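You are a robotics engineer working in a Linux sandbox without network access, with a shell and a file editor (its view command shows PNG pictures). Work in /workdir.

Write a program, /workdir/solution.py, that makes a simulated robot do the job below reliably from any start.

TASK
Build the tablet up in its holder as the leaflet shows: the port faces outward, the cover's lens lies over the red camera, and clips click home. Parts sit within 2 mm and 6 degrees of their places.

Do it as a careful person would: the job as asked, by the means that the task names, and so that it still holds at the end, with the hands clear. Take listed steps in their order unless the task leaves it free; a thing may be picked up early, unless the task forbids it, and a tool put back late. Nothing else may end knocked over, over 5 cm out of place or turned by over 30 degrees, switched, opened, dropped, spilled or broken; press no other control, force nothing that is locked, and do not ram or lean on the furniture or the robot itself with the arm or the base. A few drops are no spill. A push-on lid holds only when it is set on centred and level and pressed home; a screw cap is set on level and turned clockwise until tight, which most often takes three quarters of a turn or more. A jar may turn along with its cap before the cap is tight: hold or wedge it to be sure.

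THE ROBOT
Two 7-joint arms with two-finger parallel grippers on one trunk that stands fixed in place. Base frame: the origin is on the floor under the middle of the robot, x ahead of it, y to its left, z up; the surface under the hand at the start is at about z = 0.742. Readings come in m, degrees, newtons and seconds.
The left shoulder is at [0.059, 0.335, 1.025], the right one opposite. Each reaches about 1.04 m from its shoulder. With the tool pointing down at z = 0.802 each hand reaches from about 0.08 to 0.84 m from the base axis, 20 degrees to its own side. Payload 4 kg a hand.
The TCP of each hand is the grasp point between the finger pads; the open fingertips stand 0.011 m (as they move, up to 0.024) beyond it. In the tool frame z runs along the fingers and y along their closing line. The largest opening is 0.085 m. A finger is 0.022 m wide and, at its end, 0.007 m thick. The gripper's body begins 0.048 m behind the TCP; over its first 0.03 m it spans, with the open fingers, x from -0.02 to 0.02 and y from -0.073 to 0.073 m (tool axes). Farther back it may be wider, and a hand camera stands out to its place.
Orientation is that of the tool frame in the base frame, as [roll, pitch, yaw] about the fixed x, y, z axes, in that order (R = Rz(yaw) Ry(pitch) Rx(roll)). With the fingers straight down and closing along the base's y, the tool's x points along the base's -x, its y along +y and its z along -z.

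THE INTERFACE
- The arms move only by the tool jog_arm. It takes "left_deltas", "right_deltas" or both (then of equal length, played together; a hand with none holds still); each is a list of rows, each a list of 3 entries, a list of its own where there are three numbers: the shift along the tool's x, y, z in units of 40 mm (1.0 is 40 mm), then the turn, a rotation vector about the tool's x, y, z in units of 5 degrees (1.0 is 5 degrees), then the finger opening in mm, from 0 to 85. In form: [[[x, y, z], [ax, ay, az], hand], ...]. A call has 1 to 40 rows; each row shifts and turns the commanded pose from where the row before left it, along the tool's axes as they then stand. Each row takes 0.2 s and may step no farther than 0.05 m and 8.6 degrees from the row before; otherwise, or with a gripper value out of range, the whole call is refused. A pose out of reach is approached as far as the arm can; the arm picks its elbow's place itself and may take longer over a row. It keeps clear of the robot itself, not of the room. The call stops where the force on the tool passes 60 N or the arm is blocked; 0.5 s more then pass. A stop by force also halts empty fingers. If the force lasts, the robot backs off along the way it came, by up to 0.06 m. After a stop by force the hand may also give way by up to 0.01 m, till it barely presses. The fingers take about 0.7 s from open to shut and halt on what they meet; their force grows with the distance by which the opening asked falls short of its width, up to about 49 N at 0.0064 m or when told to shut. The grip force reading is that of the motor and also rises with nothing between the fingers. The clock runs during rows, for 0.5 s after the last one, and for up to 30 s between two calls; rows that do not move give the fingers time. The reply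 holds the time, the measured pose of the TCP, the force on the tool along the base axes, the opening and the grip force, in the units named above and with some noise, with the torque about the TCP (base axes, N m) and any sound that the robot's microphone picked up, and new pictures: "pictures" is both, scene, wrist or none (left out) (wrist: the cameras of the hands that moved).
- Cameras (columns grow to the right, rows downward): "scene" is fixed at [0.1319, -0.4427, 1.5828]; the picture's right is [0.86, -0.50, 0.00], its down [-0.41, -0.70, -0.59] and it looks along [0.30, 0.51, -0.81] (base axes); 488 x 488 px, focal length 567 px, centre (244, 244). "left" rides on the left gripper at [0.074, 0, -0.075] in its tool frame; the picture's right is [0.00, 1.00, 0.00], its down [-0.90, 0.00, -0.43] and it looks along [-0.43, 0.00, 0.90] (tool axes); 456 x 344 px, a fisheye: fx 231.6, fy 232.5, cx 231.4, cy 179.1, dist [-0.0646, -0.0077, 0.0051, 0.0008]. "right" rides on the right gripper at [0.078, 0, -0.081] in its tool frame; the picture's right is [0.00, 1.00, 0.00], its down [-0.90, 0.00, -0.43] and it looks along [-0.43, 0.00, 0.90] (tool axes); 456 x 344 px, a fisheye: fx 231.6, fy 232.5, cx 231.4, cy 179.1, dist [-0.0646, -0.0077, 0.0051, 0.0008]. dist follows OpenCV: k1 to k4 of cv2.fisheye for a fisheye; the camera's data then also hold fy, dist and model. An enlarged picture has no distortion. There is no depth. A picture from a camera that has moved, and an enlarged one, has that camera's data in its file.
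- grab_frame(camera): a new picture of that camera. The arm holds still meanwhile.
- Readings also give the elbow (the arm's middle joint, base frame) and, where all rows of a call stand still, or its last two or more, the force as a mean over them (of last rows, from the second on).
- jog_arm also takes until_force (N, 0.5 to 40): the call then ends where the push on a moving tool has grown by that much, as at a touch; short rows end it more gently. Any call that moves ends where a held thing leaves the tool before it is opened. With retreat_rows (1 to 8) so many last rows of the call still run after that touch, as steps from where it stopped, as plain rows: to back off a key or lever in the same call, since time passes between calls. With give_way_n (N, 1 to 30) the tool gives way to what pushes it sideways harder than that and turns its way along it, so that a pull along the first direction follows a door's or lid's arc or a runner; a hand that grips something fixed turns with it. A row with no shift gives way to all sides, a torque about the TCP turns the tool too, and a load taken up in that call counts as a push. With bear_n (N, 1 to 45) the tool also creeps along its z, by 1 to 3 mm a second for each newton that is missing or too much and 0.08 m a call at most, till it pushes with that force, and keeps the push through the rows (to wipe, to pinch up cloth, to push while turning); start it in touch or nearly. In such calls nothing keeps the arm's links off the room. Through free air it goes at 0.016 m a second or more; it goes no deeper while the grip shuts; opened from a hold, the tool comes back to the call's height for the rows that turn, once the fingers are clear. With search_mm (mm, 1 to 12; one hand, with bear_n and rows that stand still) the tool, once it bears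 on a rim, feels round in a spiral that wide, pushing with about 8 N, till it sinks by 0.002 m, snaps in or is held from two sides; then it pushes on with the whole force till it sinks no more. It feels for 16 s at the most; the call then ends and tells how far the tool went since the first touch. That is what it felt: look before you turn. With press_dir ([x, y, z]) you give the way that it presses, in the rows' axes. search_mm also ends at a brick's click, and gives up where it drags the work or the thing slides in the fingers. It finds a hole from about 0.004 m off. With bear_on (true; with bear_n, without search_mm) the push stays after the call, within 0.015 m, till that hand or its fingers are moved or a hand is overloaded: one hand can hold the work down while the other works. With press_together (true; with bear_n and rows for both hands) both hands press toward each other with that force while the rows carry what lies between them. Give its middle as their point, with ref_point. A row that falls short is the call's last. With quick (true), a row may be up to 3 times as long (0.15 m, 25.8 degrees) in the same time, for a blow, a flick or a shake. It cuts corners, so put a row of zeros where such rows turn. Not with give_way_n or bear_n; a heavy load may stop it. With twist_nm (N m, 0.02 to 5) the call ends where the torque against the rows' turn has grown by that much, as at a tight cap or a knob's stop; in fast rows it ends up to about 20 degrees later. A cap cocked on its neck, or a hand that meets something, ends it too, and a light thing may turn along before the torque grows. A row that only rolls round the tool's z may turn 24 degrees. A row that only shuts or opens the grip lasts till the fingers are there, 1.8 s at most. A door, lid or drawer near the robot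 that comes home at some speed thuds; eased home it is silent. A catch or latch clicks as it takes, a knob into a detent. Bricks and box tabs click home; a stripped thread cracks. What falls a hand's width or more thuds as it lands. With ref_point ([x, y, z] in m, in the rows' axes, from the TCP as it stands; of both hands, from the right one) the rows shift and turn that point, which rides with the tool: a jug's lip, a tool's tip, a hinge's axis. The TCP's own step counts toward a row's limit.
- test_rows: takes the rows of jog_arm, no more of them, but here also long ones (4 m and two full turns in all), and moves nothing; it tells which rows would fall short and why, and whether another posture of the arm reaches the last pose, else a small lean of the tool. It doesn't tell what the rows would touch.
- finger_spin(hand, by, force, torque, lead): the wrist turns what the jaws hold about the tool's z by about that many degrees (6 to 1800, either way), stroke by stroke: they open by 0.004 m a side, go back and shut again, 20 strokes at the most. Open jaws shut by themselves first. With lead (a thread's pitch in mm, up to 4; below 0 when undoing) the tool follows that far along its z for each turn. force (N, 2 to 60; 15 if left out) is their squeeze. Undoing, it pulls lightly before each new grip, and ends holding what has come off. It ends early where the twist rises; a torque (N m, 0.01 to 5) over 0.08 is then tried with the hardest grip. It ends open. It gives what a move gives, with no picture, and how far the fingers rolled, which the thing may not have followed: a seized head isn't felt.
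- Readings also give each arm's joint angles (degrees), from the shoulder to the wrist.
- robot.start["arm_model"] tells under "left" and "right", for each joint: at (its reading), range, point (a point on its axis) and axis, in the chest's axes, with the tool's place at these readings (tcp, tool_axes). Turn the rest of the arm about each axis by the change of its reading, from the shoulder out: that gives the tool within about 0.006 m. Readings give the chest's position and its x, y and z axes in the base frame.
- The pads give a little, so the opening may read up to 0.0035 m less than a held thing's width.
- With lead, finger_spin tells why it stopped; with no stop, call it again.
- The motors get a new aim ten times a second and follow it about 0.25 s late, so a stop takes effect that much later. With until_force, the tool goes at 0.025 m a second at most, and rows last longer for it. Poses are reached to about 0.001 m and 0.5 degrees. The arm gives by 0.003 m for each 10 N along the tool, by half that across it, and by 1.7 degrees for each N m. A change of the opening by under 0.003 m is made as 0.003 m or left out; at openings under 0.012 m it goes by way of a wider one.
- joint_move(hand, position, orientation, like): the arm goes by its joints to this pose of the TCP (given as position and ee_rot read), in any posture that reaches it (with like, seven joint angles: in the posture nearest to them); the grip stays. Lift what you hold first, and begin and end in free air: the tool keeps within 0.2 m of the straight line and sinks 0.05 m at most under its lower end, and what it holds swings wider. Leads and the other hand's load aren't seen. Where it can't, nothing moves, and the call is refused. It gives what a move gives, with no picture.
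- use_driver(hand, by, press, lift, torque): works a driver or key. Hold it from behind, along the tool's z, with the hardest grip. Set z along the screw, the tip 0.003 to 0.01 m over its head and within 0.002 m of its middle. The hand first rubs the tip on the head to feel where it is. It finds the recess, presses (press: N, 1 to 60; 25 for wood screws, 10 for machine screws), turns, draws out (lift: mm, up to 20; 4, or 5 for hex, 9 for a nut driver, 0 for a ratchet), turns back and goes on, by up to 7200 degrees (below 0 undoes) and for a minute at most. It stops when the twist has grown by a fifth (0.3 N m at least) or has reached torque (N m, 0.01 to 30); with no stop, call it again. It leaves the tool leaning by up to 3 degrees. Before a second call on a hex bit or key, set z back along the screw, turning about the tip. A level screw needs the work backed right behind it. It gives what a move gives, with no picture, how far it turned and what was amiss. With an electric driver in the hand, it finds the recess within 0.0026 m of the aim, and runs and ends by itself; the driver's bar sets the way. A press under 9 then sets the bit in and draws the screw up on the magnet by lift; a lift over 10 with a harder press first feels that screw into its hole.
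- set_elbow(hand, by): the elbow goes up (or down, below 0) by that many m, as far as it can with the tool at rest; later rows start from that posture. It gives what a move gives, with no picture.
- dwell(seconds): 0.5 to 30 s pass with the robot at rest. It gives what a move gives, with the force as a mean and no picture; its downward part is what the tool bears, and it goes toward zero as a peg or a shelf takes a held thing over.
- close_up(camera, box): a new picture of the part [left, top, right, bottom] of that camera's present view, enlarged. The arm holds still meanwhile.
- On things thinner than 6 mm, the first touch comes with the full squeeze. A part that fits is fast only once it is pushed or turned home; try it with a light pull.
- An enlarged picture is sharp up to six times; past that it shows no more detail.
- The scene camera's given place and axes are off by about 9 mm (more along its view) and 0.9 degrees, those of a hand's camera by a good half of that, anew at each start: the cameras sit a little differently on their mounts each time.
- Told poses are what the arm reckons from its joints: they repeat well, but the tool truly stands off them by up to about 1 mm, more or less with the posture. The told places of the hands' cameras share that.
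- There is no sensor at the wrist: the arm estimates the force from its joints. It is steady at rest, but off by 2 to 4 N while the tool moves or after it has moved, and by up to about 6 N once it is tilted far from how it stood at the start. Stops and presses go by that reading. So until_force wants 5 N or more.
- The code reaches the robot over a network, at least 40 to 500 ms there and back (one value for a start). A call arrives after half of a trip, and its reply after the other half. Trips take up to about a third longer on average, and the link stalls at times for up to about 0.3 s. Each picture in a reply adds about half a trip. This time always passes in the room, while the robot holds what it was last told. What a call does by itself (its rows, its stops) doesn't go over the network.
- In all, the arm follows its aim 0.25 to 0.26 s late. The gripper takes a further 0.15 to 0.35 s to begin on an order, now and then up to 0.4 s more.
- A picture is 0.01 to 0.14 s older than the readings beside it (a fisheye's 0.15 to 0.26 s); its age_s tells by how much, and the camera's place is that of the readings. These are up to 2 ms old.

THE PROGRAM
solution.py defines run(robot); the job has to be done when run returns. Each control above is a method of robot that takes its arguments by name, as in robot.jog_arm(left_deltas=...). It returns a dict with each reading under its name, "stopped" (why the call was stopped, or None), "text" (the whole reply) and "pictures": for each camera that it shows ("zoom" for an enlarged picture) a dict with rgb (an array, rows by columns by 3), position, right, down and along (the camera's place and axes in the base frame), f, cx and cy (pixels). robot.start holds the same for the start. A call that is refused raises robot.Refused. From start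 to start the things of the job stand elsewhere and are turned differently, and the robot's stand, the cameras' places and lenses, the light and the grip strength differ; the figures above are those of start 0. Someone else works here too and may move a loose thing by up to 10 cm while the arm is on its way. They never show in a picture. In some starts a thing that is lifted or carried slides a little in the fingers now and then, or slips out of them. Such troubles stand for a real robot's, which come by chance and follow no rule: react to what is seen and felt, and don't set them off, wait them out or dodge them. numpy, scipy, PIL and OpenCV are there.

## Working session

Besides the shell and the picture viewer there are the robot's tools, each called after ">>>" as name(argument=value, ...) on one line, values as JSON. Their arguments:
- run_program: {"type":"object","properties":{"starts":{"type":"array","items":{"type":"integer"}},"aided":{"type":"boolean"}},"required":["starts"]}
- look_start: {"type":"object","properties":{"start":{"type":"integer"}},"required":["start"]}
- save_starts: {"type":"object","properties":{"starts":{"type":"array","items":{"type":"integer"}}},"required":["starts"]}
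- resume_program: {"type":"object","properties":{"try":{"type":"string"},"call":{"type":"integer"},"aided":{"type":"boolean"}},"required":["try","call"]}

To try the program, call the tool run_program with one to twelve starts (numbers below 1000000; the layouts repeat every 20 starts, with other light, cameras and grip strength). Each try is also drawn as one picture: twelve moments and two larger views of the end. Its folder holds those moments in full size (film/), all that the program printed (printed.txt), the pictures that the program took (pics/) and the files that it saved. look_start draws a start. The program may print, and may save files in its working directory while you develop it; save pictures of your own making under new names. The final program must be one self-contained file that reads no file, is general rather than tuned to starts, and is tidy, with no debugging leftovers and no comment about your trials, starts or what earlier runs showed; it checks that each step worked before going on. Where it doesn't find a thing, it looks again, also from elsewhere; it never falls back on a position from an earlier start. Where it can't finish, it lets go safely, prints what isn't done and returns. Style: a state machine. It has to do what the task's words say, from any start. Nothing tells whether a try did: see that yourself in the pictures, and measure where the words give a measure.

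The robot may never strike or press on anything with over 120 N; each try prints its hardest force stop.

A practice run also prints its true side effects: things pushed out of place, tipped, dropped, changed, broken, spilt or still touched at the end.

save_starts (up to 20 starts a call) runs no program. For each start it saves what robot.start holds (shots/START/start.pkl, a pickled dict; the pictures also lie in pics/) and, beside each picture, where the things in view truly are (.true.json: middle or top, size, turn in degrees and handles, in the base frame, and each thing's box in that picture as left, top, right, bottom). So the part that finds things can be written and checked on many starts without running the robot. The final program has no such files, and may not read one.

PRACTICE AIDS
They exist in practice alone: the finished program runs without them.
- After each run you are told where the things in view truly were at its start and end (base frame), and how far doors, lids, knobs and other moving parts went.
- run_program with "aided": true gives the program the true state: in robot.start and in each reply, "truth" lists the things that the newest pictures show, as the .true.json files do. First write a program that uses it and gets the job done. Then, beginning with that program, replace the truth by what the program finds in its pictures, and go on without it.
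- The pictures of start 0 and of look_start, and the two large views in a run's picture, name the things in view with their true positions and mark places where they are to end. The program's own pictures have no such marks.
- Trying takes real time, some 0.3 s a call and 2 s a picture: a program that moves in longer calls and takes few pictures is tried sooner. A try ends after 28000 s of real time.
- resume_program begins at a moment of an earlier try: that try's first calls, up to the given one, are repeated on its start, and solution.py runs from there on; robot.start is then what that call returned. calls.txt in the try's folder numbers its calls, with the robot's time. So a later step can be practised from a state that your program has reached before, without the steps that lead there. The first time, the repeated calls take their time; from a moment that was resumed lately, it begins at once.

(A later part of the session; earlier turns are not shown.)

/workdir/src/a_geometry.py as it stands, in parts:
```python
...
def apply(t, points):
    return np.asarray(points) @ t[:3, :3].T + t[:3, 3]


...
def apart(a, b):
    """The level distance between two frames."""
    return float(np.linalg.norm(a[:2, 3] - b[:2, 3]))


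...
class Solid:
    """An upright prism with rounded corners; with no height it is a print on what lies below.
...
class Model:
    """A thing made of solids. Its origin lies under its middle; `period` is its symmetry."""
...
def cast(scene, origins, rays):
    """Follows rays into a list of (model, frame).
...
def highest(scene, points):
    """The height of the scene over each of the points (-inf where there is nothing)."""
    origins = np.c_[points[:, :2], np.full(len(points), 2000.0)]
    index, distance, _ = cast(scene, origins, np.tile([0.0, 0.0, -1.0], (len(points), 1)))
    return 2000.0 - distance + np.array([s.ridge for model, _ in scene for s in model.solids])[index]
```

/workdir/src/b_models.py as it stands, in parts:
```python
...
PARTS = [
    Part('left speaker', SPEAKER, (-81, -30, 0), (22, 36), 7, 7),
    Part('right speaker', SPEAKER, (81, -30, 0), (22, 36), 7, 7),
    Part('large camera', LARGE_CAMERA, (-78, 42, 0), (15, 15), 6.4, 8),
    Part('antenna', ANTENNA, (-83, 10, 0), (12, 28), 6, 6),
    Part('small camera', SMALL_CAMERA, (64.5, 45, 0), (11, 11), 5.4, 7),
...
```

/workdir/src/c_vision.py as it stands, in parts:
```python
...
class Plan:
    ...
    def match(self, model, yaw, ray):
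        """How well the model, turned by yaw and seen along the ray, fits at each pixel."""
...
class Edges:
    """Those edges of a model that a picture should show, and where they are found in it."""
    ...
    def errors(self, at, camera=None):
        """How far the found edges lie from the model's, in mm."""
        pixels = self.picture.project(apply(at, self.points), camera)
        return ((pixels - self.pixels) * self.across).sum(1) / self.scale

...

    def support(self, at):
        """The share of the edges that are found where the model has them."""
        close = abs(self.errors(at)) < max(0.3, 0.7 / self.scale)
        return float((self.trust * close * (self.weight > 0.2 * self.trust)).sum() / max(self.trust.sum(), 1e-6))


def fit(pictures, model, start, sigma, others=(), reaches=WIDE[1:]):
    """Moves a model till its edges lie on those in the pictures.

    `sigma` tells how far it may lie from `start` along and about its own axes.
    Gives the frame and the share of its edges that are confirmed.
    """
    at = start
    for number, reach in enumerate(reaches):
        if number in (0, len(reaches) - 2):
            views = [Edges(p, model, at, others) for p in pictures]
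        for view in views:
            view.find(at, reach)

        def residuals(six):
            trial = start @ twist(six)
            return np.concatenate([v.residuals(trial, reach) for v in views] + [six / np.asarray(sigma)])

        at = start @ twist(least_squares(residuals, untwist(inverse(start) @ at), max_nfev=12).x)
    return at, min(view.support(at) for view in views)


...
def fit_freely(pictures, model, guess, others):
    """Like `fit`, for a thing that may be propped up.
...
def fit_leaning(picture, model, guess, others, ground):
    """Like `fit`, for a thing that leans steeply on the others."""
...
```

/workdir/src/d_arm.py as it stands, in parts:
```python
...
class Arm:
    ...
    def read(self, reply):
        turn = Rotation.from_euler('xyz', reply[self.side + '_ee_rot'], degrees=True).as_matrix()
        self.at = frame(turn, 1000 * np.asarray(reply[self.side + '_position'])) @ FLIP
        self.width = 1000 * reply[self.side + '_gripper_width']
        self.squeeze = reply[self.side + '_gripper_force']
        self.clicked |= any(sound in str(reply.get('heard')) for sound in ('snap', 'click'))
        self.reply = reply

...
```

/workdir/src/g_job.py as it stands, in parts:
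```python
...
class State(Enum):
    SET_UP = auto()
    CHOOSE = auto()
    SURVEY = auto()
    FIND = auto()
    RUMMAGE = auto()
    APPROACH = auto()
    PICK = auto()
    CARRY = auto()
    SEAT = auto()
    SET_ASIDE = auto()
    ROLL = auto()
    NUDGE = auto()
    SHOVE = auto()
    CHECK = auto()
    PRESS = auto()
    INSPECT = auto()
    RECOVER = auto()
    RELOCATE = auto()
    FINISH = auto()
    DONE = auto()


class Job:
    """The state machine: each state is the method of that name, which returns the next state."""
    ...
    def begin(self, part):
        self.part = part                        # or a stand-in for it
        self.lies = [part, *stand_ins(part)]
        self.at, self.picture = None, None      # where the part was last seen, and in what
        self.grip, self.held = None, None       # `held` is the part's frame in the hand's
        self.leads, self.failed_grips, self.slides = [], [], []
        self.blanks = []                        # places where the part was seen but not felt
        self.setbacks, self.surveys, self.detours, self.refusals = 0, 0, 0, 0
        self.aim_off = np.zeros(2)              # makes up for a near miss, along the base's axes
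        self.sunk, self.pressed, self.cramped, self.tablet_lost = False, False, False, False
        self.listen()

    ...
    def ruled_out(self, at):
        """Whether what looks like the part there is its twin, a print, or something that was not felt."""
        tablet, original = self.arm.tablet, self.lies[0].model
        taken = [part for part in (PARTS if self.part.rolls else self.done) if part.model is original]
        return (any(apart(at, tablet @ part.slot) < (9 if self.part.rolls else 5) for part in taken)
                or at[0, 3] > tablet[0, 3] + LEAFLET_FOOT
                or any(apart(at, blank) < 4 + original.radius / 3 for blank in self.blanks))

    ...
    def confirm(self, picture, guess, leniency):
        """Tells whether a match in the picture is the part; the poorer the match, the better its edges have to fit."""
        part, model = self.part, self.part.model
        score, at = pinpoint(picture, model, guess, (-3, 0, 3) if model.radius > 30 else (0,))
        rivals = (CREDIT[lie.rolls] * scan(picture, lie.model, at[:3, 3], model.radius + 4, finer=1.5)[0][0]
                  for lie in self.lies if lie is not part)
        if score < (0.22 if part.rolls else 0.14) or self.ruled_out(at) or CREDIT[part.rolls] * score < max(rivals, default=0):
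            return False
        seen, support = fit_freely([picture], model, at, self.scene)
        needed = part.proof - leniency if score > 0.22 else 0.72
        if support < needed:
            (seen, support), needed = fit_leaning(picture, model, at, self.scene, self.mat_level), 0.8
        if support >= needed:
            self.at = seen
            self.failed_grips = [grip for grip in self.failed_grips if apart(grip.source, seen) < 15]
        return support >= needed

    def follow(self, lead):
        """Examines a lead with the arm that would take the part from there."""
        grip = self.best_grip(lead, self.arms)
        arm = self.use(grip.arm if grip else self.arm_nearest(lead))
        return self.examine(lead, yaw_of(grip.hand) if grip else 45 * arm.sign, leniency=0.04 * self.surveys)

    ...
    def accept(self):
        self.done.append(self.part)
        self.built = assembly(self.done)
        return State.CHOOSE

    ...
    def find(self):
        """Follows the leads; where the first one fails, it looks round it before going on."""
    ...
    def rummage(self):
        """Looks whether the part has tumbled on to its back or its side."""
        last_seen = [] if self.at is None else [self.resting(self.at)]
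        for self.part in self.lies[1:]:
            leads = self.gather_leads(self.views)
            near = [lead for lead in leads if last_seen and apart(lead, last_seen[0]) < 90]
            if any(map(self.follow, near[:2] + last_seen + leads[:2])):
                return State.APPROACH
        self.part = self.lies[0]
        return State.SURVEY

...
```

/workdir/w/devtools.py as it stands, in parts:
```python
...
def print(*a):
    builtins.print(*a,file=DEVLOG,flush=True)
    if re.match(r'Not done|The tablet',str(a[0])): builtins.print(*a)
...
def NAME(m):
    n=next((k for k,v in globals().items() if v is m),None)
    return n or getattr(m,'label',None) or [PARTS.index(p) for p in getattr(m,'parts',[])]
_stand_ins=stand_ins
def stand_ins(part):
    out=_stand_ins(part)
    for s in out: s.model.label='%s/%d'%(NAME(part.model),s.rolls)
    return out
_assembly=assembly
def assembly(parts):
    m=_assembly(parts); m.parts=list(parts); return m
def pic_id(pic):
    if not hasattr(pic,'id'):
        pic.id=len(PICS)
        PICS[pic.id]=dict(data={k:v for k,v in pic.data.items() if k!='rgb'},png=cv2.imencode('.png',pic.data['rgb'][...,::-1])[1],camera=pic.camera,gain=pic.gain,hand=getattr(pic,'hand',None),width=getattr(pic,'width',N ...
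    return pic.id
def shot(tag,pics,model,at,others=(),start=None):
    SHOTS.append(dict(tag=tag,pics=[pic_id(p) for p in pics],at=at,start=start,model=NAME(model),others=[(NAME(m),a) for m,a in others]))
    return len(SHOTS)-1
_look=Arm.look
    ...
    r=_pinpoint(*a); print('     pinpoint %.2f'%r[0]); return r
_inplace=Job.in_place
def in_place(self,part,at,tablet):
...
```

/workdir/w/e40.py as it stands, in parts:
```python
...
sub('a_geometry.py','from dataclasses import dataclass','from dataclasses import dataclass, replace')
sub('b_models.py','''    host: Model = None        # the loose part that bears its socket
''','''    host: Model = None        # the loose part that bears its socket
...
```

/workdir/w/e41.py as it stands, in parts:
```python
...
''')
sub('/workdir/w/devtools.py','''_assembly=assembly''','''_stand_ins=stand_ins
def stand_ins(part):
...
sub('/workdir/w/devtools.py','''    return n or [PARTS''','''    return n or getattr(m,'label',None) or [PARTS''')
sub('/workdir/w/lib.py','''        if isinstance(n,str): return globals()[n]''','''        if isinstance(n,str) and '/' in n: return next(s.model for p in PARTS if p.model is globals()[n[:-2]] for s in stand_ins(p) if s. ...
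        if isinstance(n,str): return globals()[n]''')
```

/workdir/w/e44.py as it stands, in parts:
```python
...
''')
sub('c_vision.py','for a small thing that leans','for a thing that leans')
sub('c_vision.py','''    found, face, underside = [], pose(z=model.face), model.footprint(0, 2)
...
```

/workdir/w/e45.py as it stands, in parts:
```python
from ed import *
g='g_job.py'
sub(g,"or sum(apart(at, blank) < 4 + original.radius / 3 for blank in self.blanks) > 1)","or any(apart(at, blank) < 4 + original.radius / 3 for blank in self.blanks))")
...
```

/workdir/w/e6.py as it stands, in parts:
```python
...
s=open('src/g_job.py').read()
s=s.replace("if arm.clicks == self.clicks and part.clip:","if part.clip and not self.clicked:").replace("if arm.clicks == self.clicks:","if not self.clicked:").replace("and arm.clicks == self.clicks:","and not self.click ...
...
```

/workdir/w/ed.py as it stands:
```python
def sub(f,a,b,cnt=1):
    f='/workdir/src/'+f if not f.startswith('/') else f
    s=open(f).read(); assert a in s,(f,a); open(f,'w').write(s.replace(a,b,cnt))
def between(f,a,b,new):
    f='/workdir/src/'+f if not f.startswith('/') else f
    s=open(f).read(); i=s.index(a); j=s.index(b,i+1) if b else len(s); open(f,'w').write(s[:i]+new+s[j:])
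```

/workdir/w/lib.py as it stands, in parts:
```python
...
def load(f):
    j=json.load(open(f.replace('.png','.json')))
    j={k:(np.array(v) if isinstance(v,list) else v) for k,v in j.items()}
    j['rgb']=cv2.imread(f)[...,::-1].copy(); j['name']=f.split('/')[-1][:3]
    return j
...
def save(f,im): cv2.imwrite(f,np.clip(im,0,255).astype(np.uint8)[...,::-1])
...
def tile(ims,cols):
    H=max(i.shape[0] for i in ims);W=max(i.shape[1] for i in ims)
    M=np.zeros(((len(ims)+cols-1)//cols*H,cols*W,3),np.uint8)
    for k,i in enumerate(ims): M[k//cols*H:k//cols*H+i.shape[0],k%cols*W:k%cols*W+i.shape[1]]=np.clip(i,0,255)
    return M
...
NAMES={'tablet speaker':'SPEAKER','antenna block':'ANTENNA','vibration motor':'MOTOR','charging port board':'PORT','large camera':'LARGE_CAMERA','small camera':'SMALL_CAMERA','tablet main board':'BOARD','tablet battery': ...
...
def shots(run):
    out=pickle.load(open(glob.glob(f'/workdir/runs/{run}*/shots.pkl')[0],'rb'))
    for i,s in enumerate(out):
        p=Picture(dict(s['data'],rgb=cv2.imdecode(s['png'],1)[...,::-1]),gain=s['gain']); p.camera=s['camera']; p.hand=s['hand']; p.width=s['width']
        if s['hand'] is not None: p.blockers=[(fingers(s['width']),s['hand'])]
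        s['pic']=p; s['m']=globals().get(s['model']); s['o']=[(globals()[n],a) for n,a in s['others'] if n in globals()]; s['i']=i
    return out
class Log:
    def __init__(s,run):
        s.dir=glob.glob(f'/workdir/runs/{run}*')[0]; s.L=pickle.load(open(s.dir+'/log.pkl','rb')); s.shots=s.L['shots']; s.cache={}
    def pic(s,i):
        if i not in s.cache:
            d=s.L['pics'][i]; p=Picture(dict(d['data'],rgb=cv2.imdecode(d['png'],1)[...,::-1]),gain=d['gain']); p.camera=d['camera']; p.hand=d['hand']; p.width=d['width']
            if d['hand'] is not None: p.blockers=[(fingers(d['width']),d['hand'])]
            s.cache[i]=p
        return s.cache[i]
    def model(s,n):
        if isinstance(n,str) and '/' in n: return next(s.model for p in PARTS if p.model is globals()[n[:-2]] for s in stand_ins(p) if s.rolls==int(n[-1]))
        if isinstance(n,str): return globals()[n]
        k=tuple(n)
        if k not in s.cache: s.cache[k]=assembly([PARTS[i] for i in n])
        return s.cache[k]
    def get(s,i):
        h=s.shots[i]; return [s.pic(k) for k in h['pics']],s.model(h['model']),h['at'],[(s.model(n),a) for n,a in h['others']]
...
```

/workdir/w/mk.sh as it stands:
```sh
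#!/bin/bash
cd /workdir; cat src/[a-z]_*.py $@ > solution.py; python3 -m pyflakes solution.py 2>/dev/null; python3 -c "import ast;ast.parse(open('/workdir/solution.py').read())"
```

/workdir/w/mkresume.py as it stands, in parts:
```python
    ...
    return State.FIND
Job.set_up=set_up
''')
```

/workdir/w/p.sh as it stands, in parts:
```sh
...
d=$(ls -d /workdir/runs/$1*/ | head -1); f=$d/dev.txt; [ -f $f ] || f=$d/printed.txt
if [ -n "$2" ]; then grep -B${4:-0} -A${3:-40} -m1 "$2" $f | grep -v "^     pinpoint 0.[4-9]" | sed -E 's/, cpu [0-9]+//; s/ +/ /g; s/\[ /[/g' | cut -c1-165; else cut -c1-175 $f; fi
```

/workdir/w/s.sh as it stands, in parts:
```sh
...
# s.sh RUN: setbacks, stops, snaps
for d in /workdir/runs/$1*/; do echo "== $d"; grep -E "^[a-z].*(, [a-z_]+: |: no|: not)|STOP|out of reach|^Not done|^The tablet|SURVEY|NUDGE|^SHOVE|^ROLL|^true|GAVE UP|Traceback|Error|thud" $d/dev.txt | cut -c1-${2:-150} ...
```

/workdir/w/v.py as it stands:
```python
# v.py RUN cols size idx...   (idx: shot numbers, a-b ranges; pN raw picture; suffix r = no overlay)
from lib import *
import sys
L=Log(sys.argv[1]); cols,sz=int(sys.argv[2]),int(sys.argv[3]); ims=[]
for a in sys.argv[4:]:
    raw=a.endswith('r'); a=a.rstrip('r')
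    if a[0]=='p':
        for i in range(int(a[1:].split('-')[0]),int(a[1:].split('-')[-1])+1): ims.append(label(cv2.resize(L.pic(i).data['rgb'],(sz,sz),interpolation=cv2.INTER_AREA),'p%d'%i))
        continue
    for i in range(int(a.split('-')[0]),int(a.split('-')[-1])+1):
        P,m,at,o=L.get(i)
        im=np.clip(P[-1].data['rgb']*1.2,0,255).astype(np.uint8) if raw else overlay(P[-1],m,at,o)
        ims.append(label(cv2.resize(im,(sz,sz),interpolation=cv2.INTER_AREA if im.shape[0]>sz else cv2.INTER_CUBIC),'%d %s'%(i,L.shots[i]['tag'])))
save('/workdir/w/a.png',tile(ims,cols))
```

```bash
cd /workdir/w && cat > t56.py <<'EOF'
from lib import *
import sys,re
def novel(pic,model,at,others,gap=1.5):
    e=Edges(pic,model,at,others); e.find(at,0.5)
    if not len(e.points): return 0,0,0
    sides=[cast(others,pic.eye,apply(at,e.points+k*e.normals)-pic.eye)[0] for k in (-gap,0,gap)]
    plain=(sides[0]==sides[1])&(sides[1]==sides[2])
    close=(abs(e.errors(at))<max(0.3,0.7/e.scale))
    return [(e.trust*close*(e.weight>w*e.trust)*plain).sum()/e.trust.sum() for w in (0.2,0.9)]+[(e.trust*plain).sum()/e.trust.sum()]
for run in sorted(glob.glob('/workdir/runs/03[689]*')):
    name=run.split('/')[-1]
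    if not os.path.exists(run+'/log.pkl'): continue
    L=Log(name); txt=open(run+'/dev.txt').read().split('\n')
    for n,l in enumerate(txt):
        if not l.startswith('APPROACH'): continue
        # the accepted fit: best of the fits since the last pinpoint
        k=n-1; c=[]
        while txt[k].startswith('   ') and 'pinpoint' not in txt[k]:
            m=re.match(r'\s+#(\d+) (\S+) (\S+) q=(\S+)',txt[k])
            if m and m[3]!='built': c.append((float(m[4]),int(m[1])))
            k-=1
        if not c: continue
        q,i=max(c)
        try: P,m,at,o=L.get(i)
        except Exception as e: continue
        if highest(o,at[None,:3,3])[0]<0: continue
        out=next((t for t in txt[n+1:] if re.match(r'^(CARRY|SET_ASIDE|[a-z].*: |NUDGE|SHOVE)',t) and not t.startswith('true')),'')
        print(name,i,L.shots[i]['model'],'q %.2f'%q,'novel %.2f %.2f plain %.2f'%tuple(novel(P[0],m,at,o)),'REAL' if out[:5] in('CARRY','SET_A') else out.split(': ')[-1][:28])
EOF
python3 t56.py > t56.txt; grep REAL t56.txt | sort -k7 -n | head -12 | cut -c1-100; grep -c REAL t56.txt; echo; grep -v REAL t56.txt | sort -k7 -n | cut -c4-110
```

```text
038_start6 253 PORT q 0.59 novel 0.16 0.16 plain 0.22 REAL
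038_start6 265 MOTOR q 0.89 novel 0.32 0.32 plain 0.57 REAL
038_start3 270 ANTENNA q 0.65 novel 0.33 0.33 plain 0.54 REAL
038_start10 71 ANTENNA/2 q 0.75 novel 0.36 0.36 plain 0.46 REAL
038_start6 247 PORT q 0.62 novel 0.40 0.40 plain 0.70 REAL
038_start10 17 SPEAKER q 0.65 novel 0.46 0.46 plain 0.65 REAL
039_start3 59 SPEAKER q 0.72 novel 0.48 0.43 plain 0.64 REAL
038_start10 92 PORT q 0.64 novel 0.49 0.44 plain 0.74 REAL
038_start10 196 BRIDGE q 0.83 novel 0.50 0.49 plain 0.61 REAL
038_start10 82 SMALL_CAMERA q 0.70 novel 0.56 0.55 plain 0.76 REAL
038_start3 305 PORT q 0.61 novel 0.57 0.56 plain 0.88 REAL
038_start10 179 BRIDGE q 0.87 novel 0.58 0.58 plain 0.67 REAL
34

_start10 60 ANTENNA/2 q 0.63 novel 0.00 0.00 plain 0.00 NUDGE antenna [call 276, 685
_start10 62 ANTENNA/2 q 0.63 novel 0.00 0.00 plain 0.00 the fingers did not close on
_start10 64 ANTENNA/2 q 0.64 novel 0.00 0.00 plain 0.00 the fingers did not close on
_start10 67 ANTENNA/2 q 0.62 novel 0.00 0.00 plain 0.02 the fingers did not close on
_start3 111 SPEAKER/2 q 0.99 novel 0.00 0.00 plain 0.00 the fingers did not close on
_start3 126 SPEAKER/2 q 0.79 novel 0.00 0.00 plain 0.03 the fingers did not close on
_start3 133 SPEAKER/2 q 0.94 novel 0.00 0.00 plain 0.00 the fingers did not close on
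_start3 163 SPEAKER/2 q 0.92 novel 0.00 0.00 plain 0.04 NUDGE right speaker [call 22
_start3 165 SPEAKER/2 q 0.94 novel 0.00 0.00 plain 0.00 the fingers did not close on
_start3 190 SPEAKER/2 q 0.92 novel 0.00 0.00 plain 0.04 NUDGE right speaker [call 25
_start3 217 SPEAKER/2 q 0.67 novel 0.00 0.00 plain 0.00 the fingers did not close on
_start3 235 SPEAKER/2 q 0.93 novel 0.00 0.00 plain 0.02 it is no longer where it was
_start3 253 SPEAKER/2 q 0.92 novel 0.00 0.00 plain 0.02 it is no longer where it was
_start3 256 SPEAKER/2 q 0.66 novel 0.00 0.00 plain 0.03 NUDGE right speaker [call 34
_start3 641 SHIELD q 1.00 novel 0.00 0.00 plain 0.00 it is no longer where it was
_start3 752 SHIELD q 0.60 novel 0.00 0.00 plain 0.39 the fingers did not close on
_start6 127 SPEAKER/2 q 0.93 novel 0.00 0.00 plain 0.04 NUDGE right speaker [call 23
_start6 132 SPEAKER/2 q 0.56 novel 0.00 0.00 plain 0.03 the fingers did not close on
_start6 135 SPEAKER/2 q 0.53 novel 0.00 0.00 plain 0.04 NUDGE right speaker [call 27
_start6 200 SPEAKER/2 q 0.91 novel 0.00 0.00 plain 0.02 the fingers did not close on
_start6 207 SPEAKER/2 q 0.56 novel 0.00 0.00 plain 0.04 NUDGE right speaker [call 33
_start6 51 SPEAKER/2 q 0.91 novel 0.00 0.00 plain 0.02 the fingers did not close on
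_start6 75 SPEAKER/2 q 0.60 novel 0.00 0.00 plain 0.03 NUDGE right speaker [call 18
_start6 77 SPEAKER/2 q 0.58 novel 0.00 0.00 plain 0.03 the fingers did not close on
_start6 96 SPEAKER/2 q 0.57 novel 0.00 0.00 plain 0.02 NUDGE right speaker [call 21
_start3 121 SHIELD q 0.71 novel 0.00 0.00 plain 0.16 the fingers did not close on
_start3 123 SHIELD q 0.60 novel 0.00 0.00 plain 0.16 NUDGE shield can [call 358, 
_start6 173 SHIELD q 0.75 novel 0.00 0.00 plain 0.17 the fingers did not close on
_start6 176 SHIELD q 0.67 novel 0.00 0.00 plain 0.13 NUDGE shield can [call 480, 
_start6 194 SHIELD q 0.69 novel 0.00 0.00 plain 0.20 the fingers did not close on
_start6 196 SHIELD q 0.56 novel 0.00 0.00 plain 0.19 NUDGE shield can [call 502, 
_start6 232 SHIELD q 0.69 novel 0.00 0.00 plain 0.01 NUDGE shield can [call 548, 
_start6 237 SHIELD q 0.70 novel 0.00 0.00 plain 0.13 the fingers did not close on
_start10 70 ANTENNA/2 q 0.62 novel 0.01 0.01 plain 0.03 NUDGE antenna [call 358, 918
_start3 676 SHIELD q 0.56 novel 0.01 0.00 plain 0.18 the fingers did not close on
_start3 697 SHIELD q 0.58 novel 0.01 0.00 plain 0.18 NUDGE shield can [call 1276,
_start6 159 SPEAKER/2 q 0.92 novel 0.01 0.01 plain 0.03 NUDGE right speaker [call 29
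_start6 148 SHIELD q 0.60 novel 0.01 0.01 plain 0.39 the fingers did not close on
_start6 150 SHIELD q 0.70 novel 0.01 0.01 plain 0.15 the fingers did not close on
_start6 153 SHIELD q 0.61 novel 0.01 0.00 plain 0.17 the fingers did not close on
_start6 155 SHIELD q 0.56 novel 0.01 0.00 plain 0.16 NUDGE shield can [call 456, 
_start6 234 SHIELD q 0.62 novel 0.01 0.00 plain 0.15 NUDGE shield can [call 558, 
_start3 201 SPEAKER/2 q 0.89 novel 0.02 0.02 plain 0.06 the fingers did not close on
_start3 673 SHIELD q 0.59 novel 0.02 0.01 plain 0.19 the fingers did not close on
_start3 678 SHIELD q 0.66 novel 0.02 0.01 plain 0.15 the fingers did not close on
_start3 754 SHIELD q 0.66 novel 0.02 0.02 plain 0.24 the fingers did not close on
_start6 109 SHIELD q 0.71 novel 0.02 0.01 plain 0.24 the fingers did not close on
_start3 758 SHIELD q 0.57 novel 0.03 0.00 plain 0.23 NUDGE shield can [call 1337,
_start6 128 SHIELD q 0.71 novel 0.03 0.02 plain 0.26 NUDGE shield can [call 401, 
_start10 251 PEN q 0.55 novel 0.04 0.01 plain 0.39 NUDGE pen [call 1385, 3638 s
_start3 732 SHIELD q 0.77 novel 0.04 0.00 plain 0.24 the fingers did not close on
_start6 146 SHIELD q 0.82 novel 0.05 0.02 plain 0.37 NUDGE shield can [call 411, 
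_start3 922 PEN q 0.48 novel 0.08 0.03 plain 0.46 the two views of it disagree
_start3 926 PEN q 0.49 novel 0.08 0.07 plain 0.42 the fingers did not close on
_start3 933 PEN q 0.47 novel 0.08 0.08 plain 0.33 NUDGE pen [call 2102, 5488 s
_start3 920 PEN q 0.53 novel 0.10 0.02 plain 0.45 the two views of it disagree
_start3 928 PEN q 0.48 novel 0.13 0.10 plain 0.54 it is no longer where it was
_start3 930 PEN q 0.52 novel 0.13 0.04 plain 0.46 it is no longer where it was
_start10 250 PEN q 0.44 novel 0.20 0.16 plain 0.63 NUDGE pen [call 1376, 3609 s
_start10 187 BRIDGE q 0.59 novel 0.28 0.25 plain 0.51 a finger met something besid
_start10 191 BRIDGE q 0.77 novel 0.45 0.44 plain 0.61 a finger met something besid
_start15 149 BATTERY q 0.76 novel 0.50 0.48 plain 0.69 NUDGE left battery [call 401
_start3 151 BATTERY q 0.67 novel 0.59 0.58 plain 0.80 NUDGE left battery [call 419
_start6 233 SMALL_CAMERA q 0.73 novel 0.69 0.67 plain 0.94 the fingers did not close on
_start10 164 BATTERY q 0.82 novel 0.71 0.71 plain 0.86 NUDGE right battery [call 99
_start6 236 SMALL_CAMERA q 0.82 novel 0.75 0.71 plain 0.91 NUDGE small camera [call 614
```

```bash
cd /workdir/w && cat > e46.py <<'EOF'
from ed import *
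g='g_job.py'; c='c_vision.py'; b='b_models.py'
between(c,'    def support(self, at):','def fit(','''    def support(self, at, among=True):
        """The share of the edges that are found where the model has them."""
        close = abs(self.errors(at)) < max(0.3, 0.7 / self.scale)
        return float((self.trust * close * among * (self.weight > 0.2 * self.trust)).sum() / max(self.trust.sum(), 1e-6))


def stands_out(picture, model, at, others):
    """Whether the picture shows edges of the model where the rest of the scene has none."""
    edges = Edges(picture, model, at, others)
    edges.find(at, 0.5)
    inner, middle, outer = (cast(others, picture.eye, apply(at, edges.points + k * edges.normals) - picture.eye)[0]
                            for k in (-1.5, 0, 1.5))
    return edges.support(at, among=(inner == middle) & (middle == outer)) > 0.14


''')
between(g,'''        seen, support = fit_freely([picture], model, at, self.scene)
        needed''','''    def follow(self''','''        seen, support = fit_freely([picture], model, at, self.scene)
        needed = part.proof - leniency if score > 0.22 else 0.72
        if support < needed:
            (seen, support), needed = fit_leaning(picture, model, at, self.scene, self.mat_level), 0.8
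        if support < needed:
            return False
        if apart(seen, self.arm.tablet @ part.slot) > 6 and not stands_out(picture, model, seen, self.scene):
            self.blanks.append(at)
            return False
        self.at = seen
        self.failed_grips = [grip for grip in self.failed_grips if apart(grip.source, seen) < 15]
        return True

''')
sub(g,"# places where the part was seen but not felt","# places that looked like the part but proved to be empty")
sub(g,"is its twin, a print, or something that was not felt.","is its twin or a print, or has proved to be nothing.")
between(b,'def stand_ins(','def assembly(','''def stand_ins(part):
    """The plain blocks that a small part looks like when it has tumbled on to its back, its side or its end."""
    if part.model.radius > 30:
        return []
    body, (width, length) = part.model.solids[0], part.widths
    back = Model([Solid(body.colour, 0, 0, width, length, 0, part.top - 0.5, body.radius, ridge=0.5)],
                 min(180, part.model.period), step=0.6)
    lies = [replace(part, model=back, rim=part.top, rolls=2)]
    for height, span in sorted({(width, length), (length, width)}):
        upended = Model([Solid(body.colour, 0, 0, part.rim, span, 0, height - 0.5, 0.5, ridge=0.5)], 180, step=0.6)
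        lies.append(replace(part, model=upended, widths=(None, span), rim=height, top=height, rolls=1))
    return lies


''')
sub(g,"on to its back or its side.\"\"\"\n        last_seen","on to another face.\"\"\"\n        last_seen")
sub('/workdir/w/devtools.py',"for s in out: s.model.label='%s/%d'%(NAME(part.model),s.rolls)","for s,k in zip(out,(2,1,3)): s.model.label='%s/%d'%(NAME(part.model),k)")
sub('/workdir/w/lib.py',"return next(s.model for p in PARTS if p.model is globals()[n[:-2]] for s in stand_ins(p) if s.rolls==int(n[-1]))","return next(s.model for p in PARTS if p.model is globals()[n[:-2]] for s,k in zip(stand_ins(p),(2,1,3)) if k==int(n[-1]))")
sub('/workdir/w/devtools.py',"_inplace=Job.in_place","_so=stands_out\ndef stands_out(*a):\n    r=_so(*a)\n    if not r: print('     ghost')\n    return r\n_inplace=Job.in_place")
sub('/workdir/w/mkresume.py',"Job.set_up=set_up\n","Job.set_up=set_up\n_accept=Job.accept\ndef accept(self):\n    r=_accept(self); return State.FINISH if len(self.done)>={sys.argv[2]}+{sys.argv[8] if len(sys.argv)>8 else 1} else r\nJob.accept=accept\n")
EOF
python3 e46.py && ./p.sh 039_start6 "true, fault: shield can" 4 6 | cut -c1-150; grep -n "FAULT part" ../runs/039_start6/dev.txt; grep -E "^(left|right) \[" ../runs/039_start6/dev.txt
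```

```text
PICK shield can [call 376, 885 s]
 grip right hand [467.12 -264.47 766.34] yaw -100 rel [0. 0. 24.48 0. 0. 0. ] w 17.0 room 0.4 bite 2.6 True cost -0.94 expo 0
 feel 766.3 tips 742.4 rel [0.48 -0.53 6.57] [0.5, 0.0, 2.1]
 fingers 12.0 -> 16.6, 23 N [0.9, 0.1, -1.0]
CARRY shield can [call 382, 896 s]
FAULT part in tablet [97.13 -2.71 16.46]
true, fault: shield can pic 80 [([136.0, -15.0, 3.0], 90)]
shield can, carry: let fall by the harness
RECOVER shield can [call 387, 902 s]
FIND shield can [call 387, 902 s]
 pinpoint 0.36
54:FAULT part in tablet [-4.12 56.88 16.39]
228:FAULT part in tablet [101.73 -61.21  16.52]
351:FAULT part in tablet [97.13 -2.71 16.46]
left [519.84 -60.12 753.92] -90.1122693754903 [-3.23  0.12  5.75  0.23 -0.12  0.14] [0.98 1.03 1.07]
right [520.54 -59.54 754.27] -90.00561578747897 [-0.39 -0.1  -5.69 -0.22  0.1  -0.03] [1.07 1.11 1.15]
```

```bash
cd /workdir/w && python3 mkresume.py 039_start6 10 right 518 -156.5 770 0 1 && ./mk.sh w/devtools.py w/resume.py && sed -n '386,389p' ../runs/039_start6/calls.txt | cut -c1-100
```

```text
386 901.9 s jog_arm
387 901.9 s close_up
388 909.5 s jog_arm
389 909.5 s close_up
```

>>> resume_program(try="039_start6", call=387, aided=true)

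```text
start 6: the program ran to its end; ended at 1444 s after 221 calls; force stops 0; side effects: none; picture: runs/040_start6/film.png
truly, at the start (base frame, m): tablet speaker middle [0.312, 0.205, 0.745], turned -26.0 degrees; tablet speaker middle [0.612, -0.021, 0.745], turned -135.0 degrees; antenna block middle [0.317, -0.252, 0.745], turned 115.0 degrees; vibration motor middle [0.564, -0.218, 0.745], turned 100.0 degrees; charging port board middle [0.358, 0.149, 0.745], turned 17.0 degrees; large camera middle [0.469, -0.197, 0.746], turned 50.0 degrees; small camera middle [0.419, -0.325, 0.745], turned -17.0 degrees; tablet main board middle [0.383, -0.237, 0.744], turned -93.0 degrees; tablet battery middle [0.594, -0.33, 0.745], turned -175.0 degrees; tablet battery middle [0.392, -0.02, 0.745], turned 75.0 degrees; battery bridge middle [0.504, -0.231, 0.744], turned 171.0 degrees; battery bridge middle [0.325, -0.194, 0.744], turned 36.0 degrees; shield can middle [0.466, -0.264, 0.744], turned 80.0 degrees; card reader middle [0.376, 0.046, 0.744], turned -7.0 degrees; modem module middle [0.339, 0.107, 0.744], turned 12.0 degrees; tablet back cover middle [0.504, 0.148, 0.753], turned 1.0 degrees
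truly, at the end (base frame, m): tablet speaker middle [0.49, 0.021, 0.757], turned -90.0 degrees; tablet speaker middle [0.49, -0.141, 0.757], turned -90.0 degrees; antenna block middle [0.529, 0.023, 0.757], turned -90.0 degrees; vibration motor middle [0.525, -0.141, 0.757], turned 119.0 degrees; charging port board middle [0.553, -0.145, 0.757], turned -90.0 degrees; large camera middle [0.561, 0.018, 0.758], turned 89.0 degrees; small camera middle [0.565, -0.124, 0.757], turned 0.0 degrees; tablet main board middle [0.56, -0.06, 0.756], turned -90.0 degrees; tablet battery middle [0.594, -0.33, 0.745], turned -175.0 degrees; tablet battery middle [0.392, -0.02, 0.745], turned 75.0 degrees; battery bridge middle [0.504, -0.231, 0.744], turned 171.0 degrees; battery bridge middle [0.325, -0.194, 0.744], turned 36.0 degrees; shield can middle [0.506, -0.195, 0.757], turned 29.0 degrees; card reader middle [0.565, -0.029, 0.759], turned 90.0 degrees; modem module middle [0.565, -0.091, 0.759], turned 90.0 degrees; tablet back cover middle [0.504, 0.148, 0.753], turned 1.0 degrees
Not done: shield can, left battery, right battery, left bridge, right bridge, cover, pen
```

```bash
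cd /workdir && grep -vE " fit " runs/040_start6/dev.txt | sed -E 's/, cpu [0-9]+//; s/ +/ /g' | cut -c1-140 | tr '\n' '|' | sed 's/| pinpoint/ p/g; s/|/\n/g' | head -90
```

```text
SET_UP left speaker [call 0, 0 s]
left [519.61 -60.01 753.92] -89.99411144587025 [-3.23 0.12 5.75 0.23 -0.12 0.14] [0.98 1.03 1.07]
right [520.31 -59.42 754.27] -89.88745785785893 [-0.39 -0.1 -5.69 -0.22 0.1 -0.03] [1.07 1.11 1.15]
FIND shield can [call 17, 930 s] p 0.36
 #0 fit_freely SHIELD q=0.59 [ 524.27 -140.23 753.96] yaw 0.2 tilt 0.1 d [-0.07 0.05 0.04 0.05 0.03 0.22]
 ghost p 0.28
 #1 fit_freely SHIELD q=0.76 [ 496.22 -135.77 753.92] yaw 0.2 tilt 0.4 d [ 0.4 0.41 -0. 0.31 0.23 0.21]
 ghost
 leads [(543.0, -124.0, 754.0, 0)] p 0.41
 #2 fit_freely SHIELD q=0.47 [ 542.36 -124.76 754.25] yaw 1.5 tilt 0.1 d [ 0.31 -0.4 -0.02 -0.11 -0.06 1.49] p 0.38
 #19 fit_freely SHIELD q=0.62 [ 557.7 -124.55 754.27] yaw -0.2 tilt 0.1 d [-0.07 -0.67 -0. -0.12 -0.03 -0.19]
 ghost
SURVEY shield can [call 24, 953 s]
 leads [(529.0, 26.0, 760.0, 0), (491.0, 24.0, 761.0, 0), (491.0, -146.0, 761.0, 0), (484.0, 19.0, 761.0, 0), (534.0, 521.0, 742.0, 0)]
FIND shield can [call 49, 994 s] p 0.47
 #20 fit_freely SHIELD q=0.67 [528.3 22.79 759.83] yaw -0.0 tilt 0.3 d [-0.51 -0.55 0.01 0.19 0.17 -0.02]
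 ghost p 0.35
 #21 fit_freely SHIELD q=0.44 [535.93 14.21 759.84] yaw 92.5 tilt 0.1 d [-0.05 0.3 0.02 0.04 -0.05 -0.87]
 leads [(487.0, 20.0, 761.0, 0), (471.0, 23.0, 756.0, 91)] p 0.45
 #38 fit_freely SHIELD q=0.71 [485.42 18.91 760.83] yaw 0.2 tilt 0.1 d [ 0.18 0.09 0.01 -0.1 0.07 0.2 ]
 ghost p 0.36 p 0.39
 #39 fit_freely SHIELD q=0.61 [470.1 22.62 756.3 ] yaw 90.0 tilt 0.1 d [-0. 0.36 -0.02 -0.09 -0.03 -0.9 ]
 ghost p 0.35
 #40 fit_freely SHIELD q=0.45 [476.55 -0.44 756.32] yaw 0.0 tilt 0.2 d [-0.62 0.53 -0. -0.17 -0.04 0. ] p 0.39 p 0.37
 #57 fit_freely SHIELD q=0.38 [ 478.51 -119.55 760.82] yaw 0.1 tilt 0.1 d [-0.06 -0.8 -0. 0.14 -0.03 0.06] p 0.33 p 0.43
 #74 fit_freely SHIELD q=0.64 [533.37 496.08 742.11] yaw -0.1 tilt 0.2 d [ 0.28 0.17 -0.01 -0.13 -0.13 -0.09]
APPROACH shield can [call 70, 1060 s]
 #75 fit_freely SHIELD q=0.58 [533.19 497.46 748.91] yaw 0.1 tilt 0.5 d [-0.17 1.36 6.8 -0.21 -0.29 0.15]
PICK shield can [call 72, 1065 s]
 grip left hand [533.19 497.46 772.99] yaw -180 rel [ 0. 0. 24.08 0. 0. 180. ] w 17.0 room 6.8 bite 3.0 True cost -0.73 expo 0
shield can, pick: a finger met something on the way down
RECOVER shield can [call 74, 1069 s]
FIND shield can [call 75, 1071 s] p 0.42
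 #76 fit_freely SHIELD q=0.46 [534. 476.41 742.12] yaw -0.1 tilt 0.1 d [ 0.11 0.61 -0. -0.02 -0.08 -0.09]
APPROACH shield can [call 77, 1077 s]
 #93 fit_freely SHIELD q=0.37 [533.56 477.38 761.18] yaw 0.1 tilt 14.7 d [-0.02 -0.93 -2.41 -0.03 0.06 0.17]
PICK shield can [call 79, 1084 s]
 grip left hand [533.21 471.53 786.06] yaw -178 rel [ 2.39 0. 25.45 10.21 0. 179.71] w 17.0 room 16.2 bite 1.5 True cost 0.68 expo 0
 feel None tips 762.2 rel [-0.31 -0.33 0.04] [1.8, 0.5, 3.4]
 fingers 12.0 -> 11.5, 0 N [1.9, 0.5, 3.5]
 fingers 20.5 -> 20.4, 0 N [2.1, 0.6, 3.2]
shield can, pick: the fingers did not close on it
RECOVER shield can [call 86, 1096 s]
FIND shield can [call 87, 1097 s] p 0.43
 #94 fit_freely SHIELD q=0.58 [533.73 496.22 742.13] yaw 0.2 tilt 0.1 d [-0.08 0.02 0.01 -0.05 -0.08 0.23]
APPROACH shield can [call 89, 1103 s]
 #95 fit_freely SHIELD q=0.69 [532.6 496.1 754.21] yaw -0.2 tilt 6.6 d [-1.11 -0.12 12.09 -6.43 -0.9 -0.49]
 #96 fit_freely SHIELD q=0.75 [530.88 496.01 772.1 ] yaw -0.1 tilt 6.5 d [-1.72 -0.1 17.88 -6.3 -1.41 -0.01]
 #97 fit_freely SHIELD q=0.58 [530.32 495.67 777.01] yaw -0.4 tilt 0.1 d [-0.56 -0.34 4.92 -0.06 -0.1 -0.22]
PICK shield can [call 95, 1115 s]
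 grip left hand [530.88 496.01 796.17] yaw 180 rel [ 0. 0. 24.08 0. 0. 180. ] w 17.0 room 30.0 bite 3.0 True cost -0.73 expo 0
 feel None tips 772.4 rel [0.32 0.19 0.03] [1.7, 2.3, 1.8]
 fingers 12.0 -> 11.8, 0 N [1.7, 1.9, 1.2]
 fingers 20.5 -> 20.0, 0 N [1.9, 1.8, 1.1]
shield can, pick: the fingers did not close on it
RECOVER shield can [call 101, 1125 s]
RELOCATE shield can [call 101, 1125 s]
FIND shield can [call 106, 1136 s] p 0.43
 #99 fit_freely SHIELD q=0.53 [534.01 473.82 742.13] yaw -0.1 tilt 0.1 d [ 0.06 -0.23 0.01 0.02 -0.08 -0.14]
APPROACH shield can [call 109, 1149 s]
 #100 fit_freely SHIELD q=0.40 [533.47 473.79 748.07] yaw -3.0 tilt 0.2 d [-0.54 -0.04 5.94 -0.1 -0.09 -2.82]
PICK shield can [call 111, 1155 s]
 grip left hand [533.47 473.79 772.15] yaw 177 rel [ 0. 0. 24.08 0. 0. 180. ] w 17.0 room 6.0 bite 3.0 True cost -0.74 expo 0
shield can, pick: a finger met something on the way down
RECOVER shield can [call 113, 1160 s]
FIND shield can [call 114, 1161 s] p 0.42
 #101 fit_freely SHIELD q=0.60 [534.17 452.88 742.12] yaw -0.1 tilt 0.1 d [-0.02 -0.23 -0. -0.08 -0.08 -0.13]
APPROACH shield can [call 116, 1168 s]
 #102 fit_freely SHIELD q=0.54 [532.64 453.78 761.53] yaw -3.7 tilt 8.2 d [-1.51 0.86 19.41 -0.15 -8.1 -3.55]
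 #103 fit_freely SHIELD q=0.51 [532.54 453.39 756.84] yaw -2.5 tilt 3.4 d [-0.74 -0.39 -4.63 0.11 4.77 1.19]
 #104 fit_freely SHIELD q=0.68 [531.94 453.96 764.44] yaw 0.1 tilt 0.2 d [-0.62 0.55 7.6 0.16 -0.07 2.57]
PICK shield can [call 122, 1185 s]
 grip left hand [532.54 453.39 780.92] yaw 178 rel [ 0. 0. 24.08 0. 0. 180. ] w 17.0 room 14.7 bite 3.0 True cost -0.74 expo 0
 feel 785.0 tips 761.2 rel [ 0.16 -1.99 4.08] [1.0, -2.8, 5.9]
shield can, pick: a finger met something beside it
RECOVER shield can [call 125, 1190 s]
FIND shield can [call 126, 1191 s] p 0.46
 #105 fit_freely SHIELD q=0.58 [533.94 475.77 742.14] yaw -0.5 tilt 0.1 d [ 0.1 0.13 0.02 0.08 -0.09 -0.46]
APPROACH shield can [call 128, 1197 s]
 #106 fit_freely SHIELD q=0.57 [534.38 474.59 747.43] yaw -5.0 tilt 17.9 d [ 0.46 -1.18 5.28 4.56 -17.21 -3.69]
PICK shield can [call 130, 1204 s]
 grip left hand [532.93 472.65 770.01] yaw 177 rel [ -5.42 0. 22.05 0. -17.17 0. ] w 17.0 room 2.1 bite 4.2 False cost 2.31 expo 0
shield can, pick: a finger met something on the way down
RECOVER shield can [call 132, 1208 s]
RELOCATE shield can [call 133, 1210 s]
FIND shield can [call 137, 1218 s] p 0.43
 #108 fit_freely SHIELD q=0.58 [533.31 451.82 742.13] yaw -0.1 tilt 0.1 d [-0.12 0.14 0.01 -0.08 -0.09 -0.1 ]
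APPROACH shield can [call 140, 1232 s]
 #109 fit_freely SHIELD q=0.71 [530.91 452.79 764.01] yaw -1.8 tilt 11.4 d [-2.37 0.93 21.89 -5.68 9.99 -1.18]
 #110 fit_freely SHIELD q=0.35 [531.8 453.19 758.64] yaw -0.3 tilt 23.5 d [ 1.78 0.96 -5.06 -17.63 -10.19 -1.1 ]
```

```bash
cd /workdir/w && python3 v.py 039_start6 3 450 p80 p81 p82
```

```text
(no output)
```

View /workdir/w/a.png

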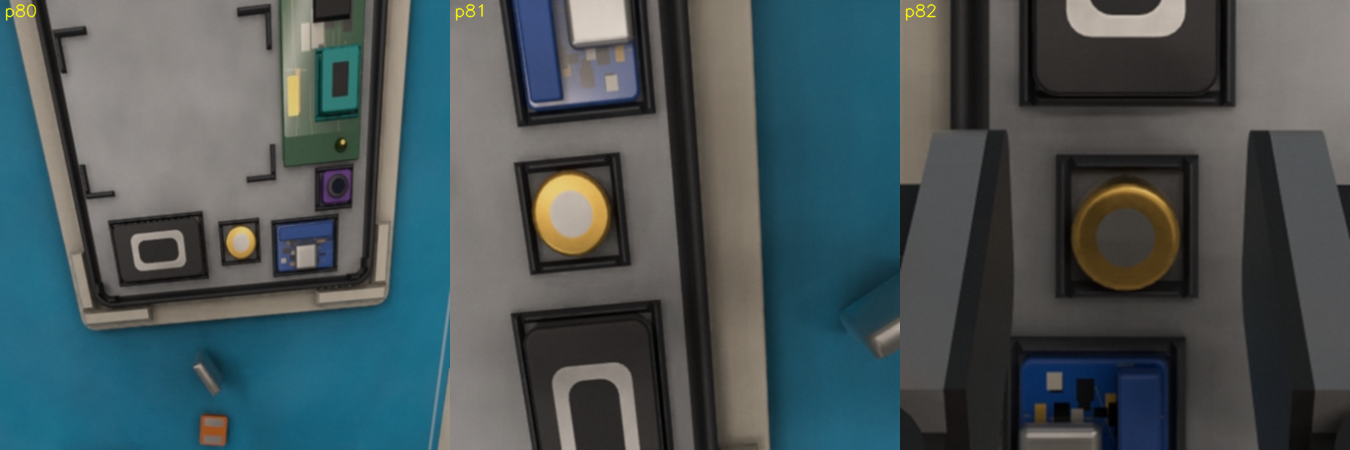

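```bash
cd /workdir/w && cat > t57.py <<'EOF'
from lib import *
real=[];oth={}
for k in range(20):
    T={}
    for c in ('scene','left','right'):
        for t in json.load(open(f'/workdir/shots/{k}/pics/000_{c}.true.json'))['things']: T[(t['name'],tuple(t['centre']))]=t
    for t in T.values():
        c=np.array(t['centre'])*1e3
        if t['name'] in NAMES: real.append((k,t['name'],c))
        else: oth.setdefault(t['name'],[]).append((k,*c[:2].round()))
R=np.array([c for _,_,c in real]); print(R.min(0),R.max(0)); print(sorted([(round(abs(c[1])),n) for k,n,c in real])[-8:])
for n,v in oth.items(): print(n,len(v),'min|y| %d'%min(abs(a[2]) for a in v),'x %d..%d'%(min(a[1] for a in v),max(a[1] for a in v)))
ims=[cv2.imread(f'/workdir/shots/{k}/pics/000_scene.png')[...,::-1] for k in (6,10,3)]
L=Log('040_start6'); ims.append(cv2.resize(L.get(74)[0][0].data['rgb'],(488,488)))
save('a.png',tile(ims,4))
EOF
python3 t57.py
```

```text
[ 258. -373.  742.] [749. 373. 753.]
[(347, 'battery bridge'), (348, 'antenna block'), (353, 'small camera'), (355, 'tablet speaker'), (372, 'battery bridge'), (373, 'antenna block'), (373, 'shield can'), (373, 'tablet speaker')]
```

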